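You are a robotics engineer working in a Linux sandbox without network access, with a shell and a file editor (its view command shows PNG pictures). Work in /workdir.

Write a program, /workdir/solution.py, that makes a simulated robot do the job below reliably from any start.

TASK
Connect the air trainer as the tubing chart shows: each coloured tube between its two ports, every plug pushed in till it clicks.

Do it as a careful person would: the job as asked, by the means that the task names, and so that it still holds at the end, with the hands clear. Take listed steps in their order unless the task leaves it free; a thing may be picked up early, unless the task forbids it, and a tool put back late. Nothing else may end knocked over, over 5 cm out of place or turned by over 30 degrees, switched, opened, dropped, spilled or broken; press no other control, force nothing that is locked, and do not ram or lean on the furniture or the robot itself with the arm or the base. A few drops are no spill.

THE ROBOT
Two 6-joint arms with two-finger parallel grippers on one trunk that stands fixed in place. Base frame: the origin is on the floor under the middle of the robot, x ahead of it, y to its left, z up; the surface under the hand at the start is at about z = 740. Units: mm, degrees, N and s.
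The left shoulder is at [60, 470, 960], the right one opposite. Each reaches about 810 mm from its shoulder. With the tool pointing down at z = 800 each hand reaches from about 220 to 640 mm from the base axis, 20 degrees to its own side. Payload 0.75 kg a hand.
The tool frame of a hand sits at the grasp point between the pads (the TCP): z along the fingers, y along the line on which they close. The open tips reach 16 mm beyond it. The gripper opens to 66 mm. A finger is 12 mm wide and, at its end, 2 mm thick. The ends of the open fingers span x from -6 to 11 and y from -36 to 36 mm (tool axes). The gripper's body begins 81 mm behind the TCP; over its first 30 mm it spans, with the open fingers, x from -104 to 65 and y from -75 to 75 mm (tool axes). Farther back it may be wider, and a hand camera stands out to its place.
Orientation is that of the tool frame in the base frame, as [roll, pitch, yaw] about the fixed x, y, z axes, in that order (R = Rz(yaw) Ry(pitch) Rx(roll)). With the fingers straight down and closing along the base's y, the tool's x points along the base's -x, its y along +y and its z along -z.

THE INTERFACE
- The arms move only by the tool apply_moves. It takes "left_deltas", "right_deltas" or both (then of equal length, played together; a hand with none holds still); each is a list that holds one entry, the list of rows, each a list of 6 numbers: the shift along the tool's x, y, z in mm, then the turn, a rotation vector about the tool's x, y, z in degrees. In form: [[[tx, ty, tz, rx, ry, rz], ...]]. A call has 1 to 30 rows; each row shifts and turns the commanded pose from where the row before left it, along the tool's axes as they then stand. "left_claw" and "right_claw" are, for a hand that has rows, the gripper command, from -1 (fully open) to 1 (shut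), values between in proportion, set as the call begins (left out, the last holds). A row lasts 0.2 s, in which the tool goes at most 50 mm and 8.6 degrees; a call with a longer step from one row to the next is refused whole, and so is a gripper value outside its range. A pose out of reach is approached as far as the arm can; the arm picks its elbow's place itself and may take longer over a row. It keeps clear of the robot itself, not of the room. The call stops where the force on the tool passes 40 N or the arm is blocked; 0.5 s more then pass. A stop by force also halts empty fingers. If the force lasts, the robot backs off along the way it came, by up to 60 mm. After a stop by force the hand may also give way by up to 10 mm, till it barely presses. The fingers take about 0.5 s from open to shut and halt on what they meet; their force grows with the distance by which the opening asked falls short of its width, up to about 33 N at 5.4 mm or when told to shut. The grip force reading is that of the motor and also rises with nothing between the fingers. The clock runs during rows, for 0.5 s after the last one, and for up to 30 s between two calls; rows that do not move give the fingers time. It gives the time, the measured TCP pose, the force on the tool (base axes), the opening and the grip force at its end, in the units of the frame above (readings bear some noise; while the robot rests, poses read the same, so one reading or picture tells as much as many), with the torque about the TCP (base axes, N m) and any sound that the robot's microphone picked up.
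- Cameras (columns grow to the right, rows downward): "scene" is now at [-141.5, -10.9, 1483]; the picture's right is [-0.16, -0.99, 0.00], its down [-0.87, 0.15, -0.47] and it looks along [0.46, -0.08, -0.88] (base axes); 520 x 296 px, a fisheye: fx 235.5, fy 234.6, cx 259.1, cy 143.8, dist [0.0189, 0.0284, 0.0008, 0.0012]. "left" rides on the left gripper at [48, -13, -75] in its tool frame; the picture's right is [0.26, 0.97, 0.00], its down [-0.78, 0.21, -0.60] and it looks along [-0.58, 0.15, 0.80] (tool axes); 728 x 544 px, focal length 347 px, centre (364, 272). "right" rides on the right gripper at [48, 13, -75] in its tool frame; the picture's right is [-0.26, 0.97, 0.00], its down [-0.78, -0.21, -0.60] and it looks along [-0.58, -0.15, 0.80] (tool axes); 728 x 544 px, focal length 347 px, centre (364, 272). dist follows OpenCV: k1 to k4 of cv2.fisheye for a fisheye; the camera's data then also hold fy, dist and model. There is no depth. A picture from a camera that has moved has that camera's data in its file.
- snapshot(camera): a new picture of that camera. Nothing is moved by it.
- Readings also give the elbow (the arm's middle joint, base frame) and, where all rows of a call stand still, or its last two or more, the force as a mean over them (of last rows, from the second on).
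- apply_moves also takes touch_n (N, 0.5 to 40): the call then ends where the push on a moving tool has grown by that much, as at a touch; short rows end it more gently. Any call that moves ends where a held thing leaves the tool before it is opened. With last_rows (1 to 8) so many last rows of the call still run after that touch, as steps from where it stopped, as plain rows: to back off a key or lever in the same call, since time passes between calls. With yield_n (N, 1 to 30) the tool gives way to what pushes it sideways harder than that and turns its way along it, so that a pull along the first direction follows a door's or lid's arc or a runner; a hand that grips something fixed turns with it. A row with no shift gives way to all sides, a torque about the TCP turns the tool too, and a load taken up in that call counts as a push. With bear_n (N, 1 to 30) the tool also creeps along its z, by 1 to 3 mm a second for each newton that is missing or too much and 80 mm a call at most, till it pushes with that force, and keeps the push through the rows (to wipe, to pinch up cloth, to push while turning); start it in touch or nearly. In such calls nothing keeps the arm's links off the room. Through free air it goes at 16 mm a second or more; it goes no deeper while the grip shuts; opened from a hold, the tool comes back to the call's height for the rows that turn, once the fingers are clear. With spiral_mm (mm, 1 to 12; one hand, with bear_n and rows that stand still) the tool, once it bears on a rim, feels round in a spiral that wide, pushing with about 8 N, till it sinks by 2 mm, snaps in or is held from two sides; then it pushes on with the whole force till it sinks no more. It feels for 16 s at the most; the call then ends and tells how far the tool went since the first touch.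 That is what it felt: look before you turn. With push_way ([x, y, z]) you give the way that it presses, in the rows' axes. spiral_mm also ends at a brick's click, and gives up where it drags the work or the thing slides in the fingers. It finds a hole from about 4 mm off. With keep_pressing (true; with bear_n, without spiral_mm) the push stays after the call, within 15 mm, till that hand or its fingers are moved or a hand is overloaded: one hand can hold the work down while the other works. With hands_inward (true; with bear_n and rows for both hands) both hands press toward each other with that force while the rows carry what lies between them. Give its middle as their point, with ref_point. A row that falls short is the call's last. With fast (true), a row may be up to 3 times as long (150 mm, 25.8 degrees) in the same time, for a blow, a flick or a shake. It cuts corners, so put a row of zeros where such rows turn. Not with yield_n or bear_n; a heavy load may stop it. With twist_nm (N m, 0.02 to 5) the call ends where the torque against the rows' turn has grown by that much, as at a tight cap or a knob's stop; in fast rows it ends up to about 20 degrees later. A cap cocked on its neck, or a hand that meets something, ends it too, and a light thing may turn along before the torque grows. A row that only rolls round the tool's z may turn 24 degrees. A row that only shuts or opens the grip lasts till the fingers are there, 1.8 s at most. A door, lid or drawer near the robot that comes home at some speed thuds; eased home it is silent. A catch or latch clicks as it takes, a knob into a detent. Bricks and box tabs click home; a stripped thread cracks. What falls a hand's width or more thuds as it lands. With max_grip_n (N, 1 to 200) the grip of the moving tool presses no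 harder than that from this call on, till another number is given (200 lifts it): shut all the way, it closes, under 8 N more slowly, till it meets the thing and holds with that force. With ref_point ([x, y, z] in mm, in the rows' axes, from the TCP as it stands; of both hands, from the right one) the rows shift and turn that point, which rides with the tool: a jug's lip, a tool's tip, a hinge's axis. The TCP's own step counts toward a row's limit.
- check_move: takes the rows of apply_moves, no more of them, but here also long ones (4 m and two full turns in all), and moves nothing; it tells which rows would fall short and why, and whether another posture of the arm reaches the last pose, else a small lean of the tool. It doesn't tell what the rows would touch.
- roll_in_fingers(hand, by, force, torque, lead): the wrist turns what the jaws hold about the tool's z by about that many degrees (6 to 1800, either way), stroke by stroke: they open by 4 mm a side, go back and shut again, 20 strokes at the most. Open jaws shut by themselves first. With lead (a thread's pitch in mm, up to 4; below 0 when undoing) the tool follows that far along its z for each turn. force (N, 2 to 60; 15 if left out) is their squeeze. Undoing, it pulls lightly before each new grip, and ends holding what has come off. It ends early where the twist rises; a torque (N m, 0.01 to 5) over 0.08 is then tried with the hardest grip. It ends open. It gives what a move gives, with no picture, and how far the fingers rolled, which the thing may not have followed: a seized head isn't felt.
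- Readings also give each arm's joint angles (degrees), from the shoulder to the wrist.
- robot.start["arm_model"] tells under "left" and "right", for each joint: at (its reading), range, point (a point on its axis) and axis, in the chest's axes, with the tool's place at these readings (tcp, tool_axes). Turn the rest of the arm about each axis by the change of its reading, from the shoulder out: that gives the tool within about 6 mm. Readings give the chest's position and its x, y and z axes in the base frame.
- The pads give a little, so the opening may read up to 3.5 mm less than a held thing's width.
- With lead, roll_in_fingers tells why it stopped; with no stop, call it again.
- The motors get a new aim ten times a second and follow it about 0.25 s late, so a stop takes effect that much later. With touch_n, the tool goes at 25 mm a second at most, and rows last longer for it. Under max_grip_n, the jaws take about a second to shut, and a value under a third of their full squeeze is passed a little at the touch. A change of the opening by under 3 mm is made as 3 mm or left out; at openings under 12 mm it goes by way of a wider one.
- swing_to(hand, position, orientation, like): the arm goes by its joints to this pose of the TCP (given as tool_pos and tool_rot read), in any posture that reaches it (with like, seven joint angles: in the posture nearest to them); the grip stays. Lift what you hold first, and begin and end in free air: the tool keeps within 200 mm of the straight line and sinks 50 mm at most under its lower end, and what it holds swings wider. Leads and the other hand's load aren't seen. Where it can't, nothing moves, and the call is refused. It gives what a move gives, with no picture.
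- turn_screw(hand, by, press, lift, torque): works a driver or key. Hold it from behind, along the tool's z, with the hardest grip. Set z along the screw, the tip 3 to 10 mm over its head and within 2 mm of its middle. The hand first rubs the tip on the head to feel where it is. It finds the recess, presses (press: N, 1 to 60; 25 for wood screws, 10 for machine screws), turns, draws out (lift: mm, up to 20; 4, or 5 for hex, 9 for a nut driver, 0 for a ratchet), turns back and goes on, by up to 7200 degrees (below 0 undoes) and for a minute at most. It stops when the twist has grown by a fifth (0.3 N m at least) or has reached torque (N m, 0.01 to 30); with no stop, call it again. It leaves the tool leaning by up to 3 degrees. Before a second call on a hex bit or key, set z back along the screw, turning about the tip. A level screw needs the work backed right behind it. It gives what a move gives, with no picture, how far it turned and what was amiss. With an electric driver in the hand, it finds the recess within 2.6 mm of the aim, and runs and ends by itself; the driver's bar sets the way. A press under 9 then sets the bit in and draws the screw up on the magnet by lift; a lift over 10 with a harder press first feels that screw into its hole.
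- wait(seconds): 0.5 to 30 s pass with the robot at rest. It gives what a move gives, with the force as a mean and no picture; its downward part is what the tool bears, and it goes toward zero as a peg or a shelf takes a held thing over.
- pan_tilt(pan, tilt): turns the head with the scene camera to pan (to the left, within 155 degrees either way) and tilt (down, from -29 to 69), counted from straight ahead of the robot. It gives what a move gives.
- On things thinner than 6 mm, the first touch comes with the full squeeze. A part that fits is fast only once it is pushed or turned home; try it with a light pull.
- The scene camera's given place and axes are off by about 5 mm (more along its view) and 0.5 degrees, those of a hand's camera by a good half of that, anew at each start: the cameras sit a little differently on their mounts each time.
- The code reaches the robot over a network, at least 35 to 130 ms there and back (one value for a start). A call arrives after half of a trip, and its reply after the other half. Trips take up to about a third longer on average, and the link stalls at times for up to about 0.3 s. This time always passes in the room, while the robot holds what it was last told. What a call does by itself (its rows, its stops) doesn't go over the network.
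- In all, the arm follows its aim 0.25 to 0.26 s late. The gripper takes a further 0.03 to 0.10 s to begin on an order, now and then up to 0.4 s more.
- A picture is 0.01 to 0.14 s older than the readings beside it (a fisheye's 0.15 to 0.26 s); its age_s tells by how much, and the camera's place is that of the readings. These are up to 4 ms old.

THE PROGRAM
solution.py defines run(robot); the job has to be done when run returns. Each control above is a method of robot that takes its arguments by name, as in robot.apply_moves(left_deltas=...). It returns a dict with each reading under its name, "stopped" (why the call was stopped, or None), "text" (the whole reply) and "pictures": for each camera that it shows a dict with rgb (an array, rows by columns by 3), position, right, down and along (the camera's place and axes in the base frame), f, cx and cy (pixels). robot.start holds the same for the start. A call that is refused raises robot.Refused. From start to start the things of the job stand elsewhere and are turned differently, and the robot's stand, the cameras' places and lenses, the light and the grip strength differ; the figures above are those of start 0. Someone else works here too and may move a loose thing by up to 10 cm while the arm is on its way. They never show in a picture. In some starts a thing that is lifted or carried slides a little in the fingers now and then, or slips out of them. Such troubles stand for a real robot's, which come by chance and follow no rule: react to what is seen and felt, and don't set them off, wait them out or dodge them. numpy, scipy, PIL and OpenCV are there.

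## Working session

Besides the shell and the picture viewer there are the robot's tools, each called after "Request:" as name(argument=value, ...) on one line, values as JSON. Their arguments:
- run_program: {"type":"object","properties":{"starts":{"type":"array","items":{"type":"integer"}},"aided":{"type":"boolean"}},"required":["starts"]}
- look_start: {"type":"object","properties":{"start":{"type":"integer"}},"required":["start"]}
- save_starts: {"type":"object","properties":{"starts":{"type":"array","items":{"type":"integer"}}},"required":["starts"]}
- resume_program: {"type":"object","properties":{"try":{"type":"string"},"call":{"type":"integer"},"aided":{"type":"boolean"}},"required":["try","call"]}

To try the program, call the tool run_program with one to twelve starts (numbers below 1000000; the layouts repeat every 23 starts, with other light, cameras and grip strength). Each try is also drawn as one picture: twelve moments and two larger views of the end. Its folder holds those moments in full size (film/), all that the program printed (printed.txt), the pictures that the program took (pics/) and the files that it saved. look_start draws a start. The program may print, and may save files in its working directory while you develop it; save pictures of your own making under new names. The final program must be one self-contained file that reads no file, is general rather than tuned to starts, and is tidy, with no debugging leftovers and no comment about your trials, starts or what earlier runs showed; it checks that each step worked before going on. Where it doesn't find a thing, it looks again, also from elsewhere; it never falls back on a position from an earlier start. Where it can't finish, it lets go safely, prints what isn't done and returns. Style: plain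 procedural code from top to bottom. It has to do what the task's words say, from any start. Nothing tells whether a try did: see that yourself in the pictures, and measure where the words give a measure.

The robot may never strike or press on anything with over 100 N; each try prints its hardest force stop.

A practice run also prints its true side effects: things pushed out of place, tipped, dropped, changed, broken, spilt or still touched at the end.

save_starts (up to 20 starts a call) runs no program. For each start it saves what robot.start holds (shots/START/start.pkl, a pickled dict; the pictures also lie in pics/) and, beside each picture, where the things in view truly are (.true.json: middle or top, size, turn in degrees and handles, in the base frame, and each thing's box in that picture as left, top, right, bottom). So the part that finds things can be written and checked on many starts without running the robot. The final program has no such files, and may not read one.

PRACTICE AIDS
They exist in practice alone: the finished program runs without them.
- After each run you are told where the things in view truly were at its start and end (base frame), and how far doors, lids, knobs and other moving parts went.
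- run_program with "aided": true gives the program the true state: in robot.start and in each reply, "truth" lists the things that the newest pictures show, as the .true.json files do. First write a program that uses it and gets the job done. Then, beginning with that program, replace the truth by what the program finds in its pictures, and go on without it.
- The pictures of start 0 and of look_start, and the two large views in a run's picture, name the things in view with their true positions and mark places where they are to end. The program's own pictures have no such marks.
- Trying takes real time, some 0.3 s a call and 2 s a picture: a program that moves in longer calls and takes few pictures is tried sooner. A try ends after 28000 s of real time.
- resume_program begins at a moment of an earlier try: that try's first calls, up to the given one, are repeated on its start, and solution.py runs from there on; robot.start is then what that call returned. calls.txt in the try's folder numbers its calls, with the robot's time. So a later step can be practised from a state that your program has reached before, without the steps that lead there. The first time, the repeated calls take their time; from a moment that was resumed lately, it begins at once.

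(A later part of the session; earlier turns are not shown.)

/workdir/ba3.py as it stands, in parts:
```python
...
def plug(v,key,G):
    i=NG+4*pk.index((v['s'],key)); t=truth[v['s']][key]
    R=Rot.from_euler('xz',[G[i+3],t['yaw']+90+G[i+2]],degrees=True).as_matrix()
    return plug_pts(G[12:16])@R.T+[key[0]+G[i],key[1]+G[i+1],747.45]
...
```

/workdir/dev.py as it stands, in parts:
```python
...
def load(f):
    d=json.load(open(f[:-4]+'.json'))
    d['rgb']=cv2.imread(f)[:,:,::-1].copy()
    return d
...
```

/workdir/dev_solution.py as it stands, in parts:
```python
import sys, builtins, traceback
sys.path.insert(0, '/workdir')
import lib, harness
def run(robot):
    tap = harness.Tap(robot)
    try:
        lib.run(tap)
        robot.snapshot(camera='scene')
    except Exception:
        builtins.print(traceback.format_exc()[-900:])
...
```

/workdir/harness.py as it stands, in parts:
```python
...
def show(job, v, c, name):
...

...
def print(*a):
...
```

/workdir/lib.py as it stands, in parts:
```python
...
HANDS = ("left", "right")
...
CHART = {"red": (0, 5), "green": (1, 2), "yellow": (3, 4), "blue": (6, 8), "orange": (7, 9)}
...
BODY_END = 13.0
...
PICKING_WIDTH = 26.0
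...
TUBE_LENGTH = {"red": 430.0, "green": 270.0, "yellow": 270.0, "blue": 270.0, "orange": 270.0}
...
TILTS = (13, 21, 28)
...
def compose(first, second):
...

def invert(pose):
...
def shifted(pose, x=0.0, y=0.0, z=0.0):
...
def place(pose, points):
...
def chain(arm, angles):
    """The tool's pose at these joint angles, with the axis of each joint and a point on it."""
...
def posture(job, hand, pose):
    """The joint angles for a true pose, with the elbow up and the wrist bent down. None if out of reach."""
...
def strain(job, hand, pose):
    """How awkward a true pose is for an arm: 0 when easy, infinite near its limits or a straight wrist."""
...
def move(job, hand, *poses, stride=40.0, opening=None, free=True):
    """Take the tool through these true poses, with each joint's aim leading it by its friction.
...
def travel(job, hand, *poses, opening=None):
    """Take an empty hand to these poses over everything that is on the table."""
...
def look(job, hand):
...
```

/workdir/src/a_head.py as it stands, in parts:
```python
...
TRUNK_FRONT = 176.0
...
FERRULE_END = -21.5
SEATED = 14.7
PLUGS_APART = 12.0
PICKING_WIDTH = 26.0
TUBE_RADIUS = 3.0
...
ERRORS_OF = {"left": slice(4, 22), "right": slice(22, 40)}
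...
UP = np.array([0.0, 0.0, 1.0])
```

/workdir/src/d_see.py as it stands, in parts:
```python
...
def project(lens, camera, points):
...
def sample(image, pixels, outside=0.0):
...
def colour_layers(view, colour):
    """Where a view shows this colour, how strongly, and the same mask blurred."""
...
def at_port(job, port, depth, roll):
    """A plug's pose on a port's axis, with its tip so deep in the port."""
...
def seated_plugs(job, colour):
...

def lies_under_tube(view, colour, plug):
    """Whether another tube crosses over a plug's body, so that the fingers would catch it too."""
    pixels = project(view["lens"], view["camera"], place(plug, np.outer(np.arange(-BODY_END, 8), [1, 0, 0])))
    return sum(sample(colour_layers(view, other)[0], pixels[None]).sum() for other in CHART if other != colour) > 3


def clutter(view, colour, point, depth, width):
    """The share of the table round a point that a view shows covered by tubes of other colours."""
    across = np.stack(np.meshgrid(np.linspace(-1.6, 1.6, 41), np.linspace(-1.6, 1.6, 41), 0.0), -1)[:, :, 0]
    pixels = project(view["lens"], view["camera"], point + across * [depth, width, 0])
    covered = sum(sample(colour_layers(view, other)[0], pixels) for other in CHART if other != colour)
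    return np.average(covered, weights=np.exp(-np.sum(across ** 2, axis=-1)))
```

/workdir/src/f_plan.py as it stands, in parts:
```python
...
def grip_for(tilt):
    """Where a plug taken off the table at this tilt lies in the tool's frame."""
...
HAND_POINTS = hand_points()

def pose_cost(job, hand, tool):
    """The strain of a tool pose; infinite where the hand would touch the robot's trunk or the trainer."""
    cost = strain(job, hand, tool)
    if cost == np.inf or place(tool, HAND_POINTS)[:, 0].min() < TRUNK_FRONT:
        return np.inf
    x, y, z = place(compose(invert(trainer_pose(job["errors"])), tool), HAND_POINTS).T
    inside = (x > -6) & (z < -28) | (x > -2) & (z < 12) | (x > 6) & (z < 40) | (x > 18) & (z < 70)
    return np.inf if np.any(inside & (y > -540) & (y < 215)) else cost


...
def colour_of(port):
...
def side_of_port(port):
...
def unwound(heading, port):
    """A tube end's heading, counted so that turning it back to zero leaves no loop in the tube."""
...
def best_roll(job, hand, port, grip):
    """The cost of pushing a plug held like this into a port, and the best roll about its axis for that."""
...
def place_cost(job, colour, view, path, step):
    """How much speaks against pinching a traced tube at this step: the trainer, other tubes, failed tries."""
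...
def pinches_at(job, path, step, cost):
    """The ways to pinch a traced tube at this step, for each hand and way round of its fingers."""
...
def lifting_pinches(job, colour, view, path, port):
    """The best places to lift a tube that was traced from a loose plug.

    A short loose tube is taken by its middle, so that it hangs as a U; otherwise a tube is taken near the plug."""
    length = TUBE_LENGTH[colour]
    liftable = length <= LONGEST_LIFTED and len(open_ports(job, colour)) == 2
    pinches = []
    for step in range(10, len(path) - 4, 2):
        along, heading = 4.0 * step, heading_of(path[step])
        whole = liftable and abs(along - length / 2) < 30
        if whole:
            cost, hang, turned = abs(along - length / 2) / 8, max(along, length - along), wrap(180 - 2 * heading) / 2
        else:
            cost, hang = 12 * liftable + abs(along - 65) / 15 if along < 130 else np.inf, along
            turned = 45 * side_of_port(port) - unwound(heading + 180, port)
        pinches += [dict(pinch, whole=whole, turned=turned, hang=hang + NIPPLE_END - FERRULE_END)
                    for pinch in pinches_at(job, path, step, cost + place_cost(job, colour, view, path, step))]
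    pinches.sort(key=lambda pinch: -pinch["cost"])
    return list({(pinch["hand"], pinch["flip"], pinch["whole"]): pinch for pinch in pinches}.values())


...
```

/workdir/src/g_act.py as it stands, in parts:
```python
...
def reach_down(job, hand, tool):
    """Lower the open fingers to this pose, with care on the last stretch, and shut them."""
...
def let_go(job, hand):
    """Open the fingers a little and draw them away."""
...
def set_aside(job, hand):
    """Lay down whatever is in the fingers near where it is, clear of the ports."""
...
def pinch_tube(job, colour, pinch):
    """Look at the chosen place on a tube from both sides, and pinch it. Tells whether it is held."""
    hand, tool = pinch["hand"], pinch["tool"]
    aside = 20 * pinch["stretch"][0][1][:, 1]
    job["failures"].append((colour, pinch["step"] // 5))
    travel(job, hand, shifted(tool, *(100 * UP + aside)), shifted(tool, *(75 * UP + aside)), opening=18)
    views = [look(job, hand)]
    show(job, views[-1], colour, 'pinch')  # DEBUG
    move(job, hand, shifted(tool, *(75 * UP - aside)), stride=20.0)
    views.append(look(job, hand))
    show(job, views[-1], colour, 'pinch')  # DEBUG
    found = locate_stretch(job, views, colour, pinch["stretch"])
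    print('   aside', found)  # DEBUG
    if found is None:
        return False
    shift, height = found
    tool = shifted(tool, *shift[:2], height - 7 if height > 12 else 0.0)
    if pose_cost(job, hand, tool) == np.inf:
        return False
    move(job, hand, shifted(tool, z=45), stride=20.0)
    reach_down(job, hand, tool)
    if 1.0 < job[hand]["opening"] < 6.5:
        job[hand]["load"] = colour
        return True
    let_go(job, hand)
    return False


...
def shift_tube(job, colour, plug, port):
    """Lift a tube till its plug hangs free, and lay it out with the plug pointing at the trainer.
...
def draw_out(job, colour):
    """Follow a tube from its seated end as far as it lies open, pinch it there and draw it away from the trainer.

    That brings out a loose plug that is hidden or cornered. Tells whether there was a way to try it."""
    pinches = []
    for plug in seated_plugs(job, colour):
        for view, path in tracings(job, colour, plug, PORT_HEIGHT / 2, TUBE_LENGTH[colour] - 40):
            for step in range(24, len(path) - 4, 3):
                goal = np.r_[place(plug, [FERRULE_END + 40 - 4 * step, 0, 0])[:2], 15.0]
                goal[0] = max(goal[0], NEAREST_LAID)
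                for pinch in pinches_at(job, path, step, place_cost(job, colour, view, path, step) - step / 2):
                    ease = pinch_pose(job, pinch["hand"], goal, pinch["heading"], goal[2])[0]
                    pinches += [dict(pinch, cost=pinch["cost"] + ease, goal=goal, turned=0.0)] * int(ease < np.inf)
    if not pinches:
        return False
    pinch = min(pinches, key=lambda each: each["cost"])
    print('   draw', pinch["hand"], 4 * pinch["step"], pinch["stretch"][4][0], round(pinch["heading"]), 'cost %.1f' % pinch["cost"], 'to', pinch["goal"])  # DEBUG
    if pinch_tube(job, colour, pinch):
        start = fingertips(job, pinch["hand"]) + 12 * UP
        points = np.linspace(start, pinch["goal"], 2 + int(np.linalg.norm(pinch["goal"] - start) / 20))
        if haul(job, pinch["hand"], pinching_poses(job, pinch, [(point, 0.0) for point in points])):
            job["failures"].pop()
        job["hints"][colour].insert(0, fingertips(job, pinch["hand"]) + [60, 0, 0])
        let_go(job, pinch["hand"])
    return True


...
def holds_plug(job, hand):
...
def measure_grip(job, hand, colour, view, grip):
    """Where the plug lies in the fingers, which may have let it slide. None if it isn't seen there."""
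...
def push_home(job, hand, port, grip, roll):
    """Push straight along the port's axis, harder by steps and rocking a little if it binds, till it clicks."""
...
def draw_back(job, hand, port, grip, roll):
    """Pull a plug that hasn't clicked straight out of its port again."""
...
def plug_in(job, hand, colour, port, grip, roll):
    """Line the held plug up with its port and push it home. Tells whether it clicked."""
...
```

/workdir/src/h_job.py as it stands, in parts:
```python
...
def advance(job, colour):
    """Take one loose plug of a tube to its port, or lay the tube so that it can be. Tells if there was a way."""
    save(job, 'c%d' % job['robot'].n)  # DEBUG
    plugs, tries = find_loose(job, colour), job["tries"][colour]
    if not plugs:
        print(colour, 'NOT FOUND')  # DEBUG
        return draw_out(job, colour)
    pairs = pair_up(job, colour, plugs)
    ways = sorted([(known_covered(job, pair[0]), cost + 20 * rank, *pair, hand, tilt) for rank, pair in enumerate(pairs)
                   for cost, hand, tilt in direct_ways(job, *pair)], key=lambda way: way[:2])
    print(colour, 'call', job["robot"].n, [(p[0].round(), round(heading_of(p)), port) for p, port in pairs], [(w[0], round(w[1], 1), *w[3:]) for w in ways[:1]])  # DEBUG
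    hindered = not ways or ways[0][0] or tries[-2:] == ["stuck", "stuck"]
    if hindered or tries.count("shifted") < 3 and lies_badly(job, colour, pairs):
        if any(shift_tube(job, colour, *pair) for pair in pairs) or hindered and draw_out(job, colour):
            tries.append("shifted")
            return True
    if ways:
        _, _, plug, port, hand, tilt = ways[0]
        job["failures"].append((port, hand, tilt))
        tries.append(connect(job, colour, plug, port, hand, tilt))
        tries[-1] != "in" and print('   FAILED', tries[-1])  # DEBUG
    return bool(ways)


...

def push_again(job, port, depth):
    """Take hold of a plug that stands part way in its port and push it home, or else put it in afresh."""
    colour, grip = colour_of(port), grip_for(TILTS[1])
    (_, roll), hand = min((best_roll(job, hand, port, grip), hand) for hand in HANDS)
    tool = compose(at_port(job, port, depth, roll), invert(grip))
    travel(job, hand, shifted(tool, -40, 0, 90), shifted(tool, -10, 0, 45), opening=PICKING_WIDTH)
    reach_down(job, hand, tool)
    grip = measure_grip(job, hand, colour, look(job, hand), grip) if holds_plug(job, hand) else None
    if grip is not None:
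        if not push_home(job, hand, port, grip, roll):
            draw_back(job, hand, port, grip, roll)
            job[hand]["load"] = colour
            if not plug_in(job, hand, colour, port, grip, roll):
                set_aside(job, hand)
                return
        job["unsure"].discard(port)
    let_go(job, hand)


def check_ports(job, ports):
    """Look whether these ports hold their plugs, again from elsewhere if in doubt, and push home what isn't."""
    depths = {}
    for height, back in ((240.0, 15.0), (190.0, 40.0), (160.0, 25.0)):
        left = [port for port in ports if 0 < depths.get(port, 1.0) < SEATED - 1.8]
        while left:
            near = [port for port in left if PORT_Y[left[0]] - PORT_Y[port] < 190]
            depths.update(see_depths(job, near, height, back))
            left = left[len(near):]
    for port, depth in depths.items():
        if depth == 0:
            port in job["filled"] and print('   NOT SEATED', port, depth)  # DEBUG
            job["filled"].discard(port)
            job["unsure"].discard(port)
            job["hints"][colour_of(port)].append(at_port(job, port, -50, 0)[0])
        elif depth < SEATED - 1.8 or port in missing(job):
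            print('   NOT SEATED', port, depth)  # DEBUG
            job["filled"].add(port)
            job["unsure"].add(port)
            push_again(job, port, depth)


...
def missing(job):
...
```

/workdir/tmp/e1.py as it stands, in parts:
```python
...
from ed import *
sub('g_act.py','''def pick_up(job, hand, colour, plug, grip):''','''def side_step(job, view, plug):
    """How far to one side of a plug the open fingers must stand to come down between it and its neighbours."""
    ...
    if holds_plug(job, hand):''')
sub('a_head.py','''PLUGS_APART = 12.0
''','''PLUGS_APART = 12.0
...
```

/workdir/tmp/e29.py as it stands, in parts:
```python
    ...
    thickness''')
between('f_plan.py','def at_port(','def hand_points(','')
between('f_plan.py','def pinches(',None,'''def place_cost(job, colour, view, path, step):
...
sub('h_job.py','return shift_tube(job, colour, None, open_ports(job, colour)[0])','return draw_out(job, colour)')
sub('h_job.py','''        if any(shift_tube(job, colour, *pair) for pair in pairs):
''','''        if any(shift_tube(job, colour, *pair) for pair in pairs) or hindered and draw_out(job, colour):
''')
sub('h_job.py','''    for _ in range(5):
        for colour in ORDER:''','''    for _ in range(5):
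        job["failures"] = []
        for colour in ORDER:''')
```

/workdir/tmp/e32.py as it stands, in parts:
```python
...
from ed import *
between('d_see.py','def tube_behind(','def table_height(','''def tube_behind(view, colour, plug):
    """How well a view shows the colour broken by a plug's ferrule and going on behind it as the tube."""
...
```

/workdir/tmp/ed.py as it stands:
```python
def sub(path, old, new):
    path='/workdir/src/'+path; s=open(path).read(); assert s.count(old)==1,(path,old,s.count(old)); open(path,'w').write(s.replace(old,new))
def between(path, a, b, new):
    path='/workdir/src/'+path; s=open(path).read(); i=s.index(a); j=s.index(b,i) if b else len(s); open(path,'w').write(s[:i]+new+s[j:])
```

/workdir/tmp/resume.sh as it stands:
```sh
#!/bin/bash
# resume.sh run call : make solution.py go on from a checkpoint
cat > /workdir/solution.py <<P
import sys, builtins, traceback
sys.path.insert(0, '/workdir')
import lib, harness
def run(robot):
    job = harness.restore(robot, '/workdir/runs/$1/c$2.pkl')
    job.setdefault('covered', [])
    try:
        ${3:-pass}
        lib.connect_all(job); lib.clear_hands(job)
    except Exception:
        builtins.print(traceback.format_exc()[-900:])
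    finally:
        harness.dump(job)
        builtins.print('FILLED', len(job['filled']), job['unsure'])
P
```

View /workdir/runs/033_start27/film.png

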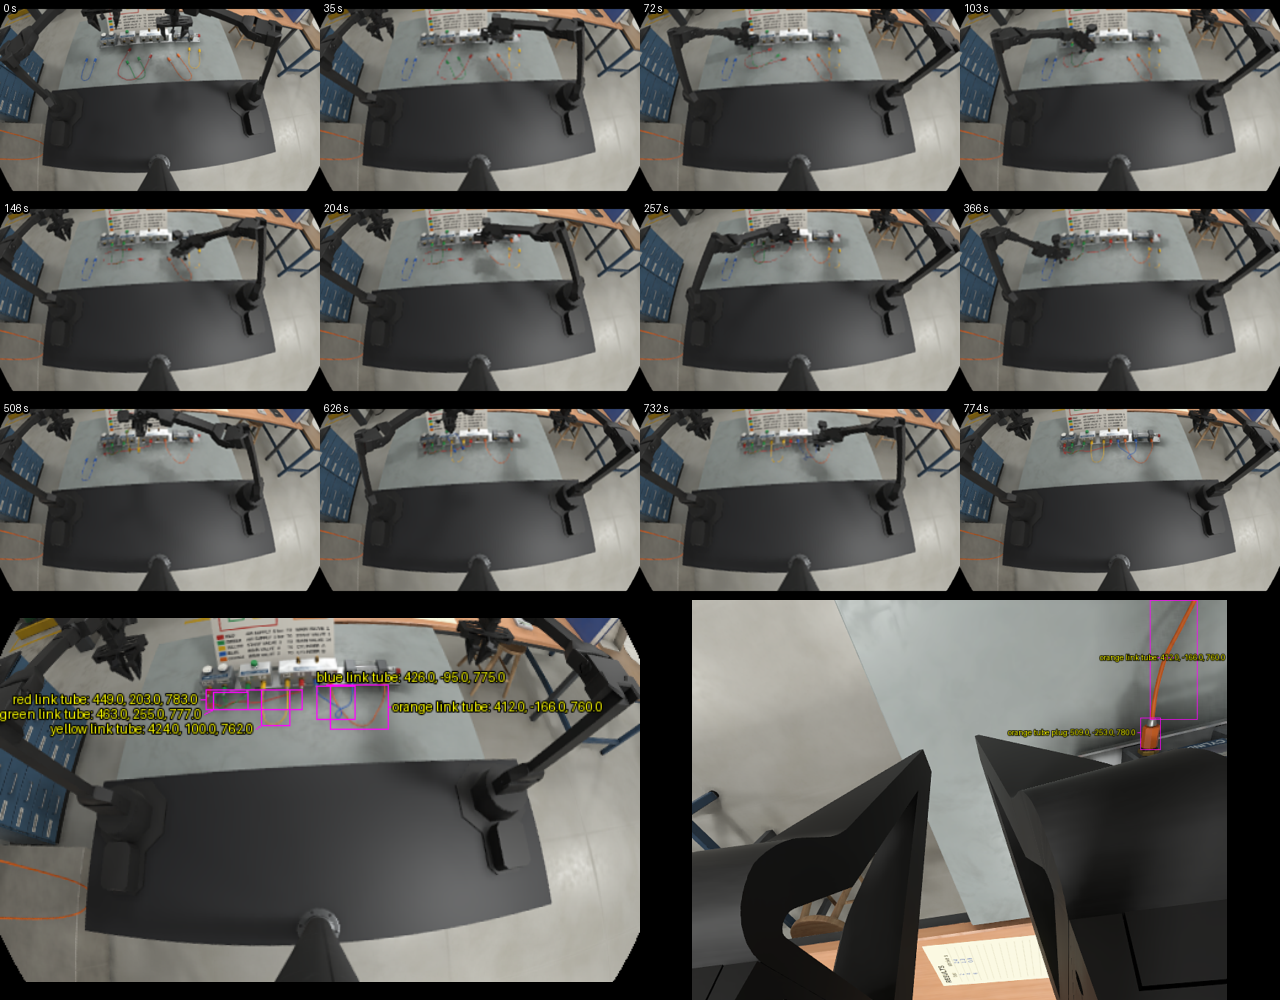

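```bash
cd /workdir && awk '/red call 271/,/yellow call 417/' runs/033_start27/debug.txt | cut -c1-150 | sed 's/  */ /g' | head -90; grep "check" runs/033_start27/debug.txt | grep -v checkpoint; ls runs/033_start27/v | tr '\n' ' '; cat tmp/v3.py
```

```text
red call 271 [(array([429., 264., 754.]), 41, 0)] [(False, np.float64(0.5), 0, 'left', 21)]
 pick left [429.9 264.6 747.2] 40 change [ 1.1 0.2 -7. 0. 0. -1.1] match 0.58
 shut 14.7 miss [-0.2 0.1 -0.1 -0. 0. -0.2]
 grip [ 0.2 -0.3 2.5 1.8 5. -0.7]
 haul [430.5 321.7 810.6] lag 7.7 [ 5.7 -6.9 -4.2]
 line -38 True grip change [-0.5 -0. 0.1 4.2 -0.3 0.6] tip [-38.9 1.7 -4.7]
 line -24 True grip change [ 0.2 0.1 -0.1 4.6 -1. -0.1] tip [-25.8 1.4 -5.8]
 near -2.5 [-3.9 -1.4 -0.7] [-3.6 0.9 0.8]
 near 2.5 [ 0.3 -1. -1.5] [-6.9 0.9 0.7]
 seek 2.0 [ 0.6 -0.5 -1.2] [-9.5 0.4 -0.1]
 seek 3.0 [ 0.7 -0.5 -1. ] [-7.4 -0.8 -1.7]
 seek 4.0 [ 0.8 -0.8 -0.5] [-8.5 -1. 0.1]
 seek 5.0 [ 0.6 -1.4 -0.3] [-6.1 -0.9 -2.6]
 line -38 True grip change [-1.8 -0.2 1.1 1.1 4.4 0.4] tip [-37.3 -0.5 -2.1]
 line -24 True grip change [-0. 0. 0.1 0.4 -0.6 -0. ] tip [-24.3 0.7 -4.7]
 near -2.5 [-3.4 -1. -1.5] [-3.7 0.1 1.3]
 near 2.5 [-1.1 -1.4 -2.3] [-8.5 0.7 2.2]
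 seek 2.0 [-0.8 0.1 -2.2] [-7.8 -0.9 -2.4]
 seek 3.0 [-0.9 -3. -1. ] [-6.1 -1.2 -1.7]
 seek 4.0 [-0.6 1.8 -1.7] [-9.3 0. -0.7]
 seek 5.0 [ 5.9 -11.4 6.3] [-1.2 -6. -1.1]
 back 0 [ 3.6 -11.5 4.4] [ 0.1 -3.7 0. ]
 back 3 [ 1.1 -10.2 2.8] [ 2.1 -4.6 -0.4]
 check [0] {0: 0.0, 1: 14.5}
 FAILED missed
checkpoint c323 at call 323
 [call 324] sed its limit at 40 N (the readings are from after the stop) 
 [call 325] sed its limit at 40 N (the readings are from after the stop) 
Broke off a step: the left hand was stopped on its way
 [call 326] sed its limit at 40 N (the readings are from after the stop) 
checkpoint c326 at call 326
red call 328 [(array([459., 252., 748.]), -4, 0)] [(False, np.float64(1.0), 0, 'left', 13)]
 pick left [462.2 250.9 749.8] 5 change [ 2.8 -1.1 1.8 0. 0. 8.6] match 0.97
 shut 14.7 miss [ 3.8 3.9 2.9 -0.1 -0.4 0.5]
 FAILED stuck
checkpoint c341 at call 341
red call 344 [(array([473., 237., 748.]), -28, 0)] [(False, np.float64(4.0), 0, 'left', 13)]
 pick left [472.4 237.3 750.5] -29 change [-0.3 0.3 2. 0. 0. -1.1] match 0.99
 [call 352] sed its limit at 42 N (the readings are from after the stop) 
 shut 0.0 miss [-5. -6.7 8. -0.7 -1.2 0.3]
 FAILED stuck
checkpoint c354 at call 354
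red call 357 [(array([486., 236., 750.]), -27, 0)] [(False, np.float64(5.3), 0, 'left', 21)]
 traced 22 plans 2
 shift left near 64 [407. 258.8 743.2] 6 39 cost 0.1 to [431.5 323.1 740.2]
 aside (array([ 0.2, -2. , 0. ]), np.float64(33.0))
 shut 2.4 miss [ 0.3 -0.7 0.4 0.1 0.1 -0. ]
 haul [426.7 302.4 880.8] lag 9.6 [ 1.5 -4.5 -7.3]
 haul [433.7 325.3 913.7] lag 29.7 [ 4.7 -15.4 -15.7]
 SNAG
 FAILED shift
checkpoint c378 at call 378
red call 381 [(array([488., 314., 747.]), -4, 0)] [(False, np.float64(6.1), 0, 'left', 21)]
 pick left [486. 313.3 751.5] 0 change [-1.8 -0.8 4.4 0. 0. 3.9] match 1.00
 shut 14.0 miss [ 0.6 1.1 -0.3 0. 0.3 0.2]
 grip [-2.6 -0.2 -2.9 0.6 0. 0.7]
 line -38 True grip change [-0.3 -0.1 0.3 0.1 0.7 -0. ] tip [-37.2 2.4 -5. ]
 line -24 True grip change [-0. -0. -0. 0.3 -0.1 -0.1] tip [-23.3 2.6 -4.6]
 near -2.5 [-2.9 -0.3 0.6] [-3.4 1.2 0.7]
 near 2.5 [ 0.9 -0.7 -0.7] [-10. 2.9 6.5]
 seek 2.0 [3.9 0.1 0.9] [-5. 0.8 -2.5]
 push 10.0 [0. 0.] [4.4 0.2 0.8] [-12.9 1.8 -5.7] [-0.3 -0.1 -0.1] 0
 push 11.0 [0. 0.] [6.1 0.2 1.4] [-11.7 2. -6.4] [-0.3 -0.1 -0.1] 0
 push 15.0 [0. 0.] [8.1 0.5 1.8] [-16.7 0.3 -5.9] [-0.2 -0.1 0.2] 0
 push 19.0 [0. 0.] [8.9 0.2 1.9] [-27.3 4.7 -2.1] [-0.2 0. -0. ] 0
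 push 22.0 [0. 0.] [9.5 0.7 1.7] [-29.4 3. -0.5] [-0.2 -0.1 0.2] 0
 push 22.0 [1.5 0. ] [10. 0.2 1.3] [-31.1 5.1 -1.8] [-0.2 -0.3 -0.3] 0
 [call 410] snap
 push 22.0 [-1.5 0. ] [20.2 -0.2 5.4] [-18.4 -1.1 -4.3] [-0.4 -0.6 0.4] 1
checkpoint c413 at call 413
yellow call 417 [(array([ 457., -233., 752.]), -10, 3), (array([ 445., -300., 749.]), -10, 4)] [(False, np.float64(27.6), 4, 'right', 28)]
   check [0] {0: 0.0, 1: 14.5}
   check [0, 1, 2, 3] {0: 13.8, 1: 12.1, 2: 13.7, 3: 14.2, 4: None}
   check [4, 5, 6, 7] {3: 13.9, 4: 13.9, 5: 13.7, 6: 15.7, 7: 14.5, 8: 15.4}
   check [8, 9] {8: 15.9, 9: 15.4, 7: 15.4}
0041_find.pkl 0043_find.pkl 0045_find.pkl 0047_pick.pkl 0055_held.pkl 0062_line.pkl 0064_line.pkl 0090_find.pkl 0092_pick.pkl 0098_held.pkl 0105_line.pkl 0107_line.pkl 0129_find.pkl 0131_find.pkl 0133_pick.pkl 0140_held.pkl 0146_line.pkl 0148_line.pkl 0171_find.pkl 0173_pick.pkl 0179_held.pkl 0186_line.pkl 0188_line.pkl 0206_find.pkl 0208_find.pkl 0210_pick.pkl 0216_held.pkl 0225_line.pkl 0227_line.pkl 0242_find.pkl 0244_trace.pkl 0248_pinch.pkl 0250_pinch.pkl 0269_find.pkl 0271_find.pkl 0273_pick.pkl 0280_held.pkl 0286_line.pkl 0288_line.pkl 0300_line.pkl 0302_line.pkl 0316_line.pkl 0323_check.pkl 0328_find.pkl 0330_pick.pkl 0338_held.pkl 0344_find.pkl 0346_pick.pkl 0357_find.pkl 0359_trace.pkl 0363_pinch.pkl 0365_pinch.pkl 0381_find.pkl 0383_pick.pkl 0390_held.pkl 0395_line.pkl 0397_line.pkl 0417_find.pkl 0419_trace.pkl 0425_pinch.pkl 0427_pinch.pkl 0450_find.pkl 0452_pick.pkl 0459_held.pkl 0465_line.pkl 0467_line.pkl 0482_find.pkl 0484_pick.pkl 0492_held.pkl 0498_line.pkl 0500_line.pkl 0516_find.pkl 0518_trace.pkl 0524_pinch.pkl 0526_pinch.pkl 0549_find.pkl 0552_find.pkl 0554_find.pkl 0556_pick.pkl 0563_held.pkl 0569_line.pkl 0571_line.pkl 0587_find.pkl 0589_trace.pkl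 0593_pinch.pkl 0595_pinch.pkl 0612_find.pkl 0614_pick.pkl 0622_held.pkl 0627_line.pkl 0629_line.pkl 0655_check.pkl 0657_check.pkl 0660_check.pkl import sys; sys.path.insert(0,'/workdir')
from lib import *; from harness import *; from mont import mont
import glob
# v3.py run cols scale n n n : upright montage of kept views
d=glob.glob('runs/%s/v'%sys.argv[1].replace('s','_start'))[0]
ims=[]
for a in sys.argv[4:]:
    fs=sorted(glob.glob(d+'/*.pkl'))
    fs=[f for f in fs if int(f.split('/')[-1][:4])>=int(a)][:1] if a.isdigit() else [f for f in fs if a in f.split('/')[-1]]
    for f in fs:
        j,v,t=load_view(f); im=v['rgb'].astype(np.uint8)[:,:,::-1].copy()
        cv2.putText(im,f.split('/')[-1][:-4]+' '+v['hand'],(5,30),0,1.0,(0,255,255),2); ims.append(im)
mont(ims,'tmp/m.png',int(sys.argv[2]),float(sys.argv[3]))
```

```bash
cd /workdir && python3 tmp/v3.py 033s27 3 0.6 41 90 129 208 216 242 244 271 323 328 357 655
```

```text
(no output)
```

View /workdir/tmp/m.png

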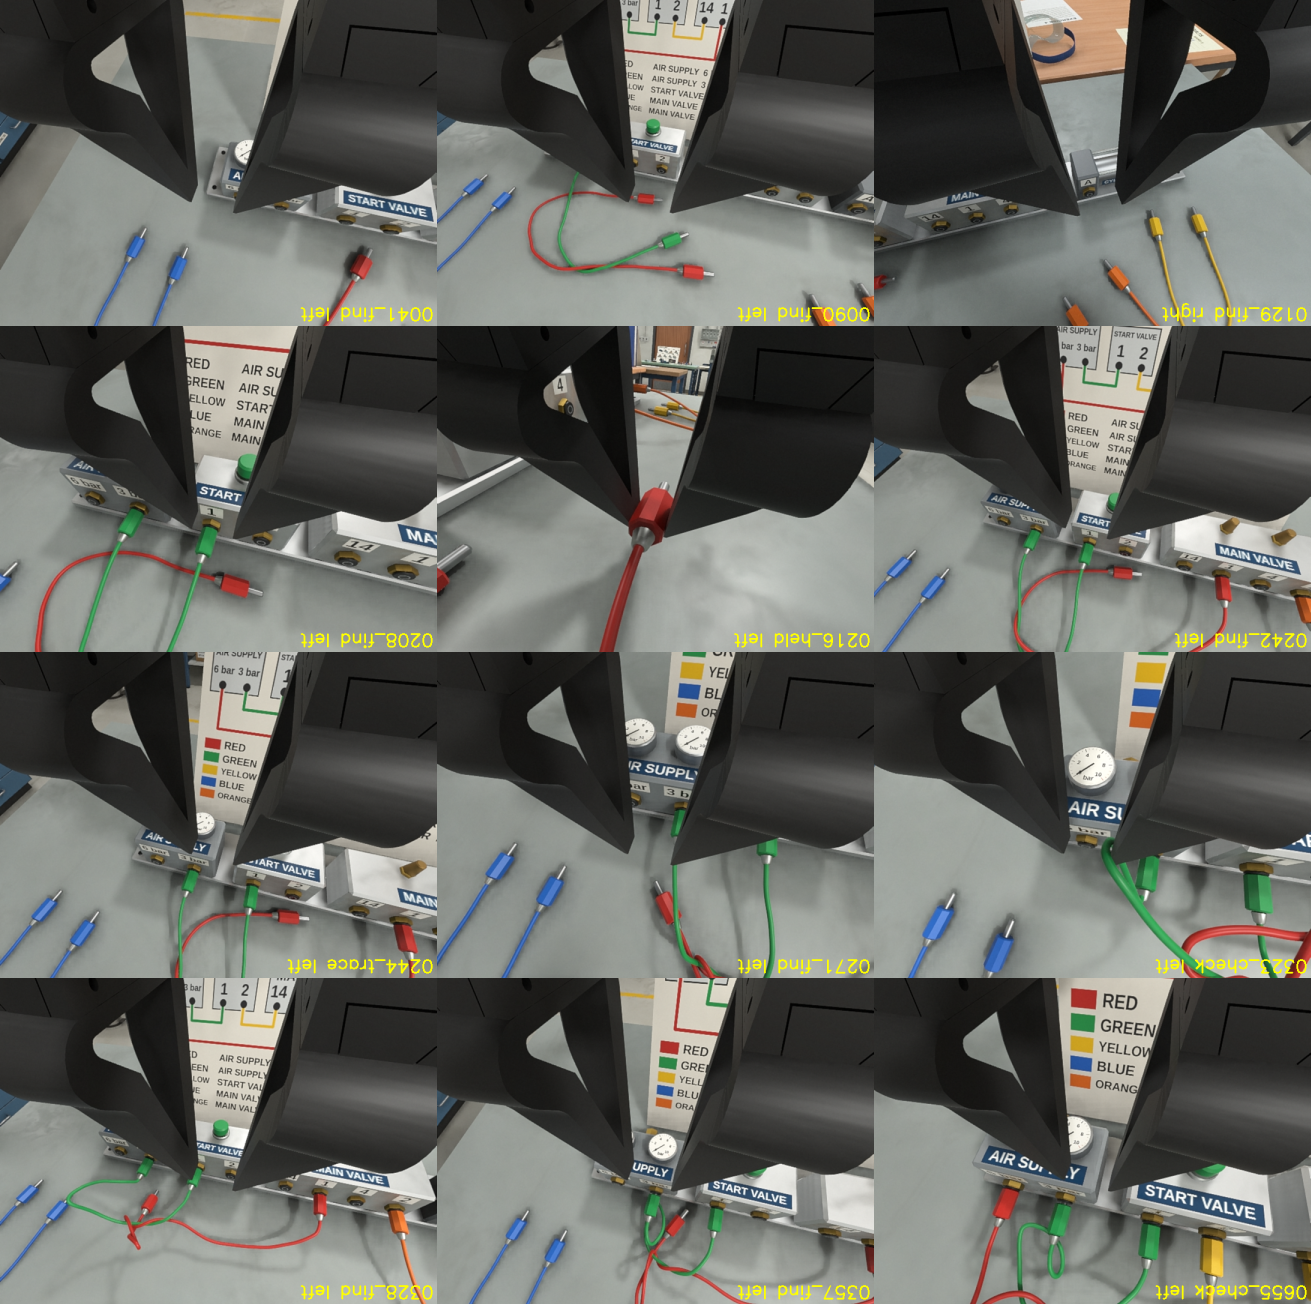

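```bash
cd /workdir && ls runs/033_start27/*.pkl | tr '\n' ' '; python3 - <<'E'
import pickle
log=pickle.load(open('runs/033_start30/log.pkl','rb'))
for n,name,kw,r in log:
    if 358<=n<=365:
        print(n,name,{k:(len(v[0]) if isinstance(v,list) else v) for k,v in kw.items()}, r.get('left_tool_pos'), r.get('left_tool_rot'), r.get('left_joint angles'))
        if 'out of reach' in r['text']: print(r['text'][:700])
E
cat > tmp/depths.py <<'E'
import re,glob,sys,numpy as np
dev={}
for f in sorted(glob.glob('runs/03[13]_*/debug.txt')):
    for l in open(f):
        m=re.match(r'   check (\[.*?\]) (\{.*\})',l)
        if m:
            ports,d=eval(m.group(1)),eval(m.group(2))
            home=[v for v in d.values() if v and v>9]
            if len(home)>2:
                for p in ports:
                    if d[p]: dev.setdefault(p,[]).append(d[p]-np.median(home))
for p in sorted(dev): print(p,len(dev[p]),np.round(np.mean(dev[p]),2),np.round(np.std(dev[p]),2),np.round(np.sort(dev[p])[:3],1))
E
python3 tmp/depths.py
```

```text
runs/033_start27/c125.pkl runs/033_start27/c168.pkl runs/033_start27/c202.pkl runs/033_start27/c239.pkl runs/033_start27/c266.pkl runs/033_start27/c323.pkl runs/033_start27/c326.pkl runs/033_start27/c341.pkl runs/033_start27/c354.pkl runs/033_start27/c37.pkl runs/033_start27/c378.pkl runs/033_start27/c413.pkl runs/033_start27/c446.pkl runs/033_start27/c479.pkl runs/033_start27/c513.pkl runs/033_start27/c546.pkl runs/033_start27/c584.pkl runs/033_start27/c609.pkl runs/033_start27/c651.pkl runs/033_start27/c87.pkl runs/033_start27/log.pkl 358 snapshot {'camera': 'right'} None None None
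359 apply_moves {'right_deltas': 11} [398.4, 448.6, 999.1] [-177.9, -6.0, 179.7] [2.3, 1.2, 0.0, 100.6, 2.3, 84.2, 1.7]
360 apply_moves {'left_deltas': 10, 'left_claw': 0.4545454545454546} [196.6, 329.0, 843.4] [-164.4, -38.9, 129.1] [38.3, 16.4, 0.0, 126.1, 7.6, 78.6, -11.4]
time: 420.0
left_tool_pos: [196.6, 329.0, 843.4]
left_tool_rot: [-164.4, -38.9, 129.1]
left_force: [1.1, 0.1, 1.7]
left_torque: [0.07, 0.01, -0.01]
left_grip_width: 16.9
left_gripper_force: 0.0
left_joint angles: [38.3, 16.4, 0.0, 126.1, 7.6, 78.6, -11.4]
left_elbow: [171.1, 381.9, 1231.1]
left hand out of reach, approached as far as the arm can: row 10 (row 10: the arm would meet the robot's body; short by 11.0 mm and 0.0 degrees)
right_tool_pos: [400.4, -447.9, 1000.2]
right_tool_rot: [176.2, -3.9, 179.1]
right_force: [3.7, 0.3, 0.4]
right_torque: [-0.04, -0.06, -0.05]
right_grip_width: 19.8
right_gripper_force: 0.0
right_joint angles: [1.4, 0.1, 0.0, 101.6, 4.0, 82.1, 1.7]
right_elbow: [1
361 apply_moves {'left_deltas': 2, 'left_claw': 0.4545454545454546} [193.7, 328.6, 846.4] [-164.3, -39.1, 128.3] [38.9, 15.8, 0.0, 126.4, 7.6, 79.1, -11.4]
time: 421.0
left_tool_pos: [193.7, 328.6, 846.4]
left_tool_rot: [-164.3, -39.1, 128.3]
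left_force: [0.5, -0.2, 1.5]
left_torque: [0.0, 0.07, 0.01]
left_grip_width: 16.9
left_gripper_force: 0.0
left_joint angles: [38.9, 15.8, 0.0, 126.4, 7.6, 79.1, -11.4]
left_elbow: [167.9, 383.0, 1232.1]
left hand out of reach, approached as far as the arm can: row 2 (row 2: the arm would meet the robot's body; short by 18.0 mm and 1.0 degrees)
right_tool_pos: [400.3, -447.9, 1000.2]
right_tool_rot: [176.2, -4.0, 179.1]
right_force: [3.4, -0.2, 0.1]
right_torque: [-0.03, -0.07, -0.02]
right_grip_width: 19.8
right_gripper_force: 0.0
right_joint angles: [1.4, 0.1, 0.0, 101.6, 4.0, 82.1, 1.7]
right_elbow: [120
362 apply_moves {'left_deltas': 2} [192.0, 329.6, 870.1] [-164.0, -39.6, 128.2] [38.9, 12.2, 0.0, 125.7, 7.6, 83.8, -10.9]
363 apply_moves {'left_deltas': 8} [395.7, 451.3, 996.4] [-178.7, -6.5, 179.5] [2.3, 1.2, 0.0, 101.1, 1.5, 84.2, 1.5]
364 apply_moves {'left_deltas': 4, 'left_claw': 0.3939393939393939} [344.0, 317.7, 974.1] [-178.7, -14.0, 179.4] [24.0, 3.4, 0.0, 103.7, 6.7, 85.4, 22.3]
365 snapshot {'camera': 'left'} None None None
0 28 -0.31 0.19 [-0.6 -0.6 -0.6]
1 28 0.03 0.35 [-1.7 -0.3 -0.1]
2 28 0.14 0.11 [-0.1 -0.1 -0.1]
3 28 -0.06 0.19 [-0.8 -0.2 -0.2]
4 28 -0.34 0.24 [-0.9 -0.9 -0.8]
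5 28 -0.1 0.18 [-0.5 -0.4 -0.4]
6 23 0.77 0.45 [0.2 0.3 0.3]
7 28 0.11 0.15 [-0.3 -0.1 -0. ]
8 23 0.21 0.19 [0. 0. 0.]
9 23 -0.01 0.1 [-0.4 -0.1  0. ]
```

```bash
cd /workdir && cat > tmp/e2.py <<'E'
import sys; sys.path.insert(0,'/workdir/tmp')
from ed import *
sub('a_head.py','''SEATED = 14.7
''','''SEATED = 14.7
SHORT_OF_HOME = SEATED - 1.2
''')
s=open('/workdir/src/h_job.py').read().replace('SEATED - 1.8','SHORT_OF_HOME'); open('/workdir/src/h_job.py','w').write(s)

# the trunk is kept clear of by the pose as the robot reads it
sub('f_plan.py','''def pose_cost(job, hand, tool):
    """The strain of a tool pose; infinite where the hand would touch the robot's trunk or the trainer."""
    cost = strain(job, hand, tool)
    if cost == np.inf or place(tool, HAND_POINTS)[:, 0].min() < TRUNK_FRONT:
        return np.inf
''','''def trunk_gap(job, hand, tool):
    """How far a hand at this true pose stays off the trunk, also by the readings that the robot goes by."""
    gap = place(tool, HAND_POINTS)[:, 0].min() - TRUNK_FRONT
    angles = posture(job, hand, tool) if 0 < gap < 30 else None
    if angles is None:
        return gap
    read = chain(job[hand], angles - job["errors"][ERRORS_OF[hand]][:6])[0]
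    return min(gap, place(read, HAND_POINTS)[:, 0].min() - TRUNK_FRONT)


def pose_cost(job, hand, tool):
    """The strain of a tool pose; infinite where the hand would touch the robot's trunk or the trainer."""
    cost = strain(job, hand, tool)
    if cost == np.inf or trunk_gap(job, hand, tool) < 0:
        return np.inf
''')
sub('g_act.py','''    aside = 20 * pinch["stretch"][0][1][:, 1]
    job["failures"].append((colour, pinch["step"] // 5))
    travel(job, hand, shifted(tool, *(100 * UP + aside)), shifted(tool, *(75 * UP + aside)), opening=18)
    views = [look(job, hand)]
    show(job, views[-1], colour, 'pinch')  # DEBUG
    move(job, hand, shifted(tool, *(75 * UP - aside)), stride=20.0)
''','''    aside = 20 * pinch["stretch"][0][1][:, 1]
    above = shifted(tool, x=max(0.0, abs(aside[0]) + 8 - trunk_gap(job, hand, tool)), z=75)
    job["failures"].append((colour, pinch["step"] // 5))
    travel(job, hand, shifted(above, *(25 * UP + aside)), shifted(above, *aside), opening=18)
    views = [look(job, hand)]
    show(job, views[-1], colour, 'pinch')  # DEBUG
    move(job, hand, shifted(above, *-aside), stride=20.0)
''')
E
python3 tmp/e2.py && ./build.sh && tmp/resume.sh 033_start27 651
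```

```text
(no output)
```

Request:
resume_program(try="033_start27", call=651)

```text
start 27: the program ran to its end; ended at 888 s after 115 calls; force stops 4, the hardest at 42 N; side effects: none; picture: runs/034_start27/film.png
truly, at the start (base frame, mm): red link tube middle [329.0, 142.0, 744.0]; red tube plug middle [479.0, 153.0, 747.0], turned -117.0 degrees; red tube plug middle [411.0, 18.0, 747.0], turned -114.0 degrees; green link tube middle [307.0, 94.0, 745.0]; green tube plug middle [378.0, 164.0, 747.0], turned -63.0 degrees; green tube plug middle [399.0, 92.0, 748.0], turned -68.0 degrees; yellow link tube middle [366.0, -252.0, 743.0]; yellow tube plug middle [460.0, -235.0, 747.0], turned -100.0 degrees; yellow tube plug middle [447.0, -302.0, 747.0], turned -100.0 degrees; blue link tube middle [335.0, 433.0, 743.0]; blue tube plug middle [433.0, 452.0, 747.0], turned -99.0 degrees; blue tube plug middle [422.0, 385.0, 747.0], turned -99.0 degrees; orange link tube middle [299.0, -169.0, 743.0]; orange tube plug middle [382.0, -94.0, 747.0], turned -65.0 degrees; orange tube plug middle [410.0, -155.0, 747.0], turned -65.0 degrees; start valve button middle [567.0, 163.0, 830.0], slid to -0.0 (shut 0.0, open 5.0)
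truly, at the end (base frame, mm): red link tube middle [453.0, 204.0, 785.0]; red tube plug middle [509.0, 322.0, 780.0], turned -90.0 degrees; red tube plug middle [509.0, 13.0, 780.0], turned -90.0 degrees; green link tube middle [461.0, 256.0, 780.0]; green tube plug middle [509.0, 268.0, 780.0], turned -90.0 degrees; green tube plug middle [509.0, 188.0, 780.0], turned -90.0 degrees; yellow link tube middle [424.0, 100.0, 763.0]; yellow tube plug middle [509.0, 137.0, 780.0], turned -91.0 degrees; yellow tube plug middle [509.0, 59.0, 780.0], turned -90.0 degrees; blue link tube middle [426.0, -95.0, 775.0]; blue tube plug middle [509.0, -147.0, 780.0], turned -91.0 degrees; blue tube plug middle [509.0, -33.0, 780.0], turned -90.0 degrees; orange link tube middle [412.0, -166.0, 760.0]; orange tube plug middle [509.0, -79.0, 780.0], turned -89.0 degrees; orange tube plug middle [509.0, -253.0, 780.0], turned -90.0 degrees
truly, parts that move: start valve button slides from 0 (shut) to 5 (open) mm: -0 at the start, -0 to -0 on the way, -0 at the end
FILLED 10 set()
```

```bash
cd /workdir && cp dev_solution.py solution.py; cut -c1-130 runs/034_start27/debug.txt | sed 's/  */ /g' | head -90
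```

```text
checkpoint c651 at call 651
 check [0, 1, 2, 3] {0: 14.1, 1: 12.4, 2: 14.0, 3: 14.4, 4: None}
 check [4, 5, 6, 7] {3: 13.7, 4: 13.5, 5: 13.4, 6: 15.5, 7: 14.3, 8: 15.3}
 check [8, 9] {8: 16.2, 9: 15.6, 7: 15.7}
 check [1] {0: 14.6, 1: 12.8, 2: 14.3}
 check [1] {0: 14.6, 1: 12.7, 2: 14.2}
 NOT SEATED 1 13.11904538947904
 shut 14.0 miss [ 1.6 0.3 0.9 -0.2 0. 0.2]
 push 10.0 [0. 0.] [13.3 0.3 0.9] [-15. 3. -3.8] [-0.2 -0.3 -0.2] 0
 push 14.0 [0. 0.] [14.4 0.2 1.3] [-15.1 0.6 -5.1] [-0.2 -0.4 -0.2] 0
 push 18.0 [0. 0.] [15.3 0.7 1.2] [-23.3 2.7 -5.7] [ 0.1 -0.1 0.1] 0
 push 22.0 [0. 0.] [15.5 0.8 1.1] [-27.6 3. -4.2] [0.1 0. 0. ] 0
 push 22.0 [1.5 0. ] [15.5 0.5 0.6] [-31.4 4.6 -4.6] [-0.1 -0.1 -0.2] 0
 push 22.0 [-1.5 0. ] [20.2 0.7 2. ] [-25.8 -0.9 6.2] [0.3 0.4 0.4] 0
 back 0 [19.2 -0.2 2.1] [ 2.3 -1.3 2. ]
 back 3 [19.1 -0.1 2.2] [ 5.1 -0.9 0.7]
 back 5 [19. -0.2 2.2] [ 9.3 -1.7 0.4]
 back 7 [19. -0.3 2.2] [11.8 -1.9 -0.1]
 back 9 [18.4 -0.3 2. ] [11.6 -1.4 1.2]
 back 12 [15.3 -0.6 1.9] [6.7 0.4 5.9]
 [call 688] pop
 back 15 [-5.6 -7.7 -6.6] [0.8 0. 0.7]
 line -38 False grip change [-3.1 0.1 -1.9 1.5 -1. 1.9] tip [-39. 1.3 -3.8]
checkpoint c697 at call 697
 check [0, 1, 2, 3] {0: 14.2, 1: 0.0, 2: 14.0, 3: 14.4, 4: None}
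 check [4, 5, 6, 7] {3: 13.9, 4: 13.6, 5: 13.8, 6: 15.8, 7: 14.7, 8: 15.8}
 check [8, 9] {8: 15.9, 9: 15.4, 7: 15.3}
 NOT SEATED 1 0.0
checkpoint c705 at call 705
green call 710 [(array([445., 274., 752.]), 13, 1)] [(False, np.float64(0.3), 1, 'left', 21)]
 pick left [445. 273.5 750.5] 13 change [-0.3 -0.4 -1.6 0. 0. -0. ] match 0.91
 shut 14.3 miss [ 1.6 0.3 0.8 0.1 -0.4 0.2]
 FAILED stuck
checkpoint c722 at call 722
green call 725 [(array([453., 271., 749.]), 14, 1)] [(False, np.float64(1.0), 1, 'left', 13)]
 pick left [452.6 270.5 749.6] 13 change [-0.6 -0.1 0.4 0. 0. -1. ] match 0.92
 shut 14.3 miss [ 0.4 -0.5 0.9 -0.2 -0.1 -0. ]
 grip [-0.2 -0.2 -0. -2.4 11.7 1.1]
 line -38 True grip change [-0.2 -0. 0.1 -0.6 -0.7 -0.2] tip [-38. -0.3 -4.8]
 line -24 True grip change [-0.1 -0. 0.1 -0.6 0.2 0. ] tip [-24.3 -0.8 -4.8]
 near -2.5 [-2.1 -1. 0.3] [-3.5 1.3 1.1]
 near 2.5 [ 1.6 0. -0.3] [-5.8 1.9 2. ]
 seek 2.0 [3.9 0.3 1.2] [-3.1 -1.7 -3.4]
 push 10.0 [0. 0.] [4.5 0.5 1.6] [-9.8 -0.6 -3.9] [-0.3 -0.1 -0.3] 0
 push 11.0 [0. 0.] [4.7 0.5 1.6] [-12.6 1.2 -3.5] [-0.3 -0.1 -0.3] 0
 push 11.0 [1.5 0. ] [4.8 0.4 1.5] [-12.8 2.3 -4.2] [-0.1 0. 0.1] 0
 push 11.0 [-1.5 0. ] [8.9 0.4 2.1] [-11.5 -1.5 -2.5] [0. 0. 0.6] 0
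 push 15.0 [-1.5 0. ] [9.5 0.6 2.1] [-19. 2.1 -0.2] [ 0.2 -0.1 -0. ] 0
 push 19.0 [-1.5 0. ] [9.6 0.8 2.5] [-22.2 1.2 -2.8] [ 0.1 -0.1 0. ] 0
 push 22.0 [0. 0.] [9.7 0.6 2. ] [-28. 4.6 -2.2] [-0. -0.3 -0.1] 0
 [call 754] snap
 push 22.0 [-3. 0.] [17. 0.7 3.9] [-18.3 -2.7 -6.8] [-0.4 -0.4 0.5] 1
checkpoint c757 at call 757
 check [0, 1, 2, 3] {0: 14.0, 1: 14.4, 2: 13.8, 3: 14.3, 4: None}
 check [4, 5, 6, 7] {3: 13.7, 4: 13.5, 5: 13.6, 6: 15.8, 7: 14.3, 8: 15.8}
 check [8, 9] {8: 16.1, 9: 15.6, 7: 15.5}
```

```bash
cd /workdir && cat > tmp/e3.py <<'E'
import sys; sys.path.insert(0,'/workdir/tmp')
from ed import *
between('h_job.py','def push_again','def check_ports','''def push_again(job, port, depth):
    """Take hold of a plug that stands part way in its port and push it home.

    One that is still latched goes home without a click, so it is put in afresh only at the second try."""
    colour, grip, again = colour_of(port), grip_for(TILTS[1]), port in job["unsure"]
    job["filled"].add(port)
    job["unsure"].add(port)
    (_, roll), hand = min((best_roll(job, hand, port, grip), hand) for hand in HANDS)
    tool = compose(at_port(job, port, depth, roll), invert(grip))
    travel(job, hand, shifted(tool, -40, 0, 90), shifted(tool, -10, 0, 45), opening=PICKING_WIDTH)
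    reach_down(job, hand, tool)
    grip = measure_grip(job, hand, colour, look(job, hand), grip) if holds_plug(job, hand) else None
    if grip is not None and not push_home(job, hand, port, grip, roll) and again:
        draw_back(job, hand, port, grip, roll)
        job[hand]["load"] = colour
        if not plug_in(job, hand, colour, port, grip, roll):
            set_aside(job, hand)
            return
    let_go(job, hand)


''')
sub('h_job.py','''        elif depth < SHORT_OF_HOME or port in missing(job):
            print('   NOT SEATED', port, depth)  # DEBUG
            job["filled"].add(port)
            job["unsure"].add(port)
            push_again(job, port, depth)
''','''        elif depth < SHORT_OF_HOME or port not in job["filled"]:
            print('   NOT SEATED', port, depth)  # DEBUG
            push_again(job, port, depth)
        else:
            job["unsure"].discard(port)
''')
between('d_see.py','def lies_under_tube','def clutter','''def other_tubes(view, colour, points):
    """Whether a view shows a tube of another colour at each of these points."""
    pixels = project(view["lens"], view["camera"], points).reshape(1, -1, 2)
    covered = sum(sample(colour_layers(view, other)[0], pixels) for other in CHART if other != colour)
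    return covered.reshape(points.shape[:-1]) > 0.5


def lies_under_tube(view, colour, plug):
    """Whether another tube crosses over a plug's body, so that the fingers would catch it too."""
    return other_tubes(view, colour, place(plug, np.outer(np.arange(-BODY_END, 8), [1, 0, 0]))).sum() > 3


def crossings(view, colour, path):
    """For each step of a traced tube, how many other tubes pass over it up to there."""
    covered = other_tubes(view, colour, np.array([point for point, _ in path]))
    return np.cumsum(np.diff(covered.astype(int), prepend=0) > 0)


''')
sub('d_see.py','''    pixels = project(view["lens"], view["camera"], point + across * [depth, width, 0])
    covered = sum(sample(colour_layers(view, other)[0], pixels) for other in CHART if other != colour)
''','''    covered = other_tubes(view, colour, point + across * [depth, width, 0])
''')
sub('f_plan.py','''    A short loose tube is taken by its middle, so that it hangs as a U; otherwise a tube is taken near the plug."""
    length = TUBE_LENGTH[colour]
''','''    A short loose tube is taken by its middle, so that it hangs as a U; otherwise a tube is taken near the plug.
    Lifting it where it runs on under another tube would thread it through, so drawing it out is tried first."""
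    length, crossed = TUBE_LENGTH[colour], crossings(view, colour, path)
    threading = np.inf if seated_plugs(job, colour) and job["tries"][colour].count("drawn") < 2 else 8.0
''')
sub('f_plan.py','''            turned = 45 * side_of_port(port) - unwound(heading + 180, port)
''','''            turned = 45 * side_of_port(port) - unwound(heading + 180, port)
            cost += threading if crossed[step] < crossed[-1] else 0.0
''')
sub('g_act.py','''            for step in range(24, len(path) - 4, 3):
''','''            crossed = crossings(view, colour, path)
            for step in range(24, len(path) - 4, 3):
''')
sub('g_act.py','''                for pinch in pinches_at(job, path, step, place_cost(job, colour, view, path, step) - step / 2):
''','''                cost = place_cost(job, colour, view, path, step) + 25 * crossed[step] - step / 2
                for pinch in pinches_at(job, path, step, cost):
''')
sub('h_job.py','''        if any(shift_tube(job, colour, *pair) for pair in pairs) or hindered and draw_out(job, colour):
            tries.append("shifted")
            return True
''','''        if any(shift_tube(job, colour, *pair) for pair in pairs):
            tries.append("shifted")
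            return True
        if hindered and seated_plugs(job, colour):
            tries.append("drawn")
            if draw_out(job, colour) or tries.count("drawn") <= 2:
                return True
''')
E
python3 tmp/e3.py && ./build.sh && tmp/resume.sh 033_start27 239
```

```text
(no output)
```

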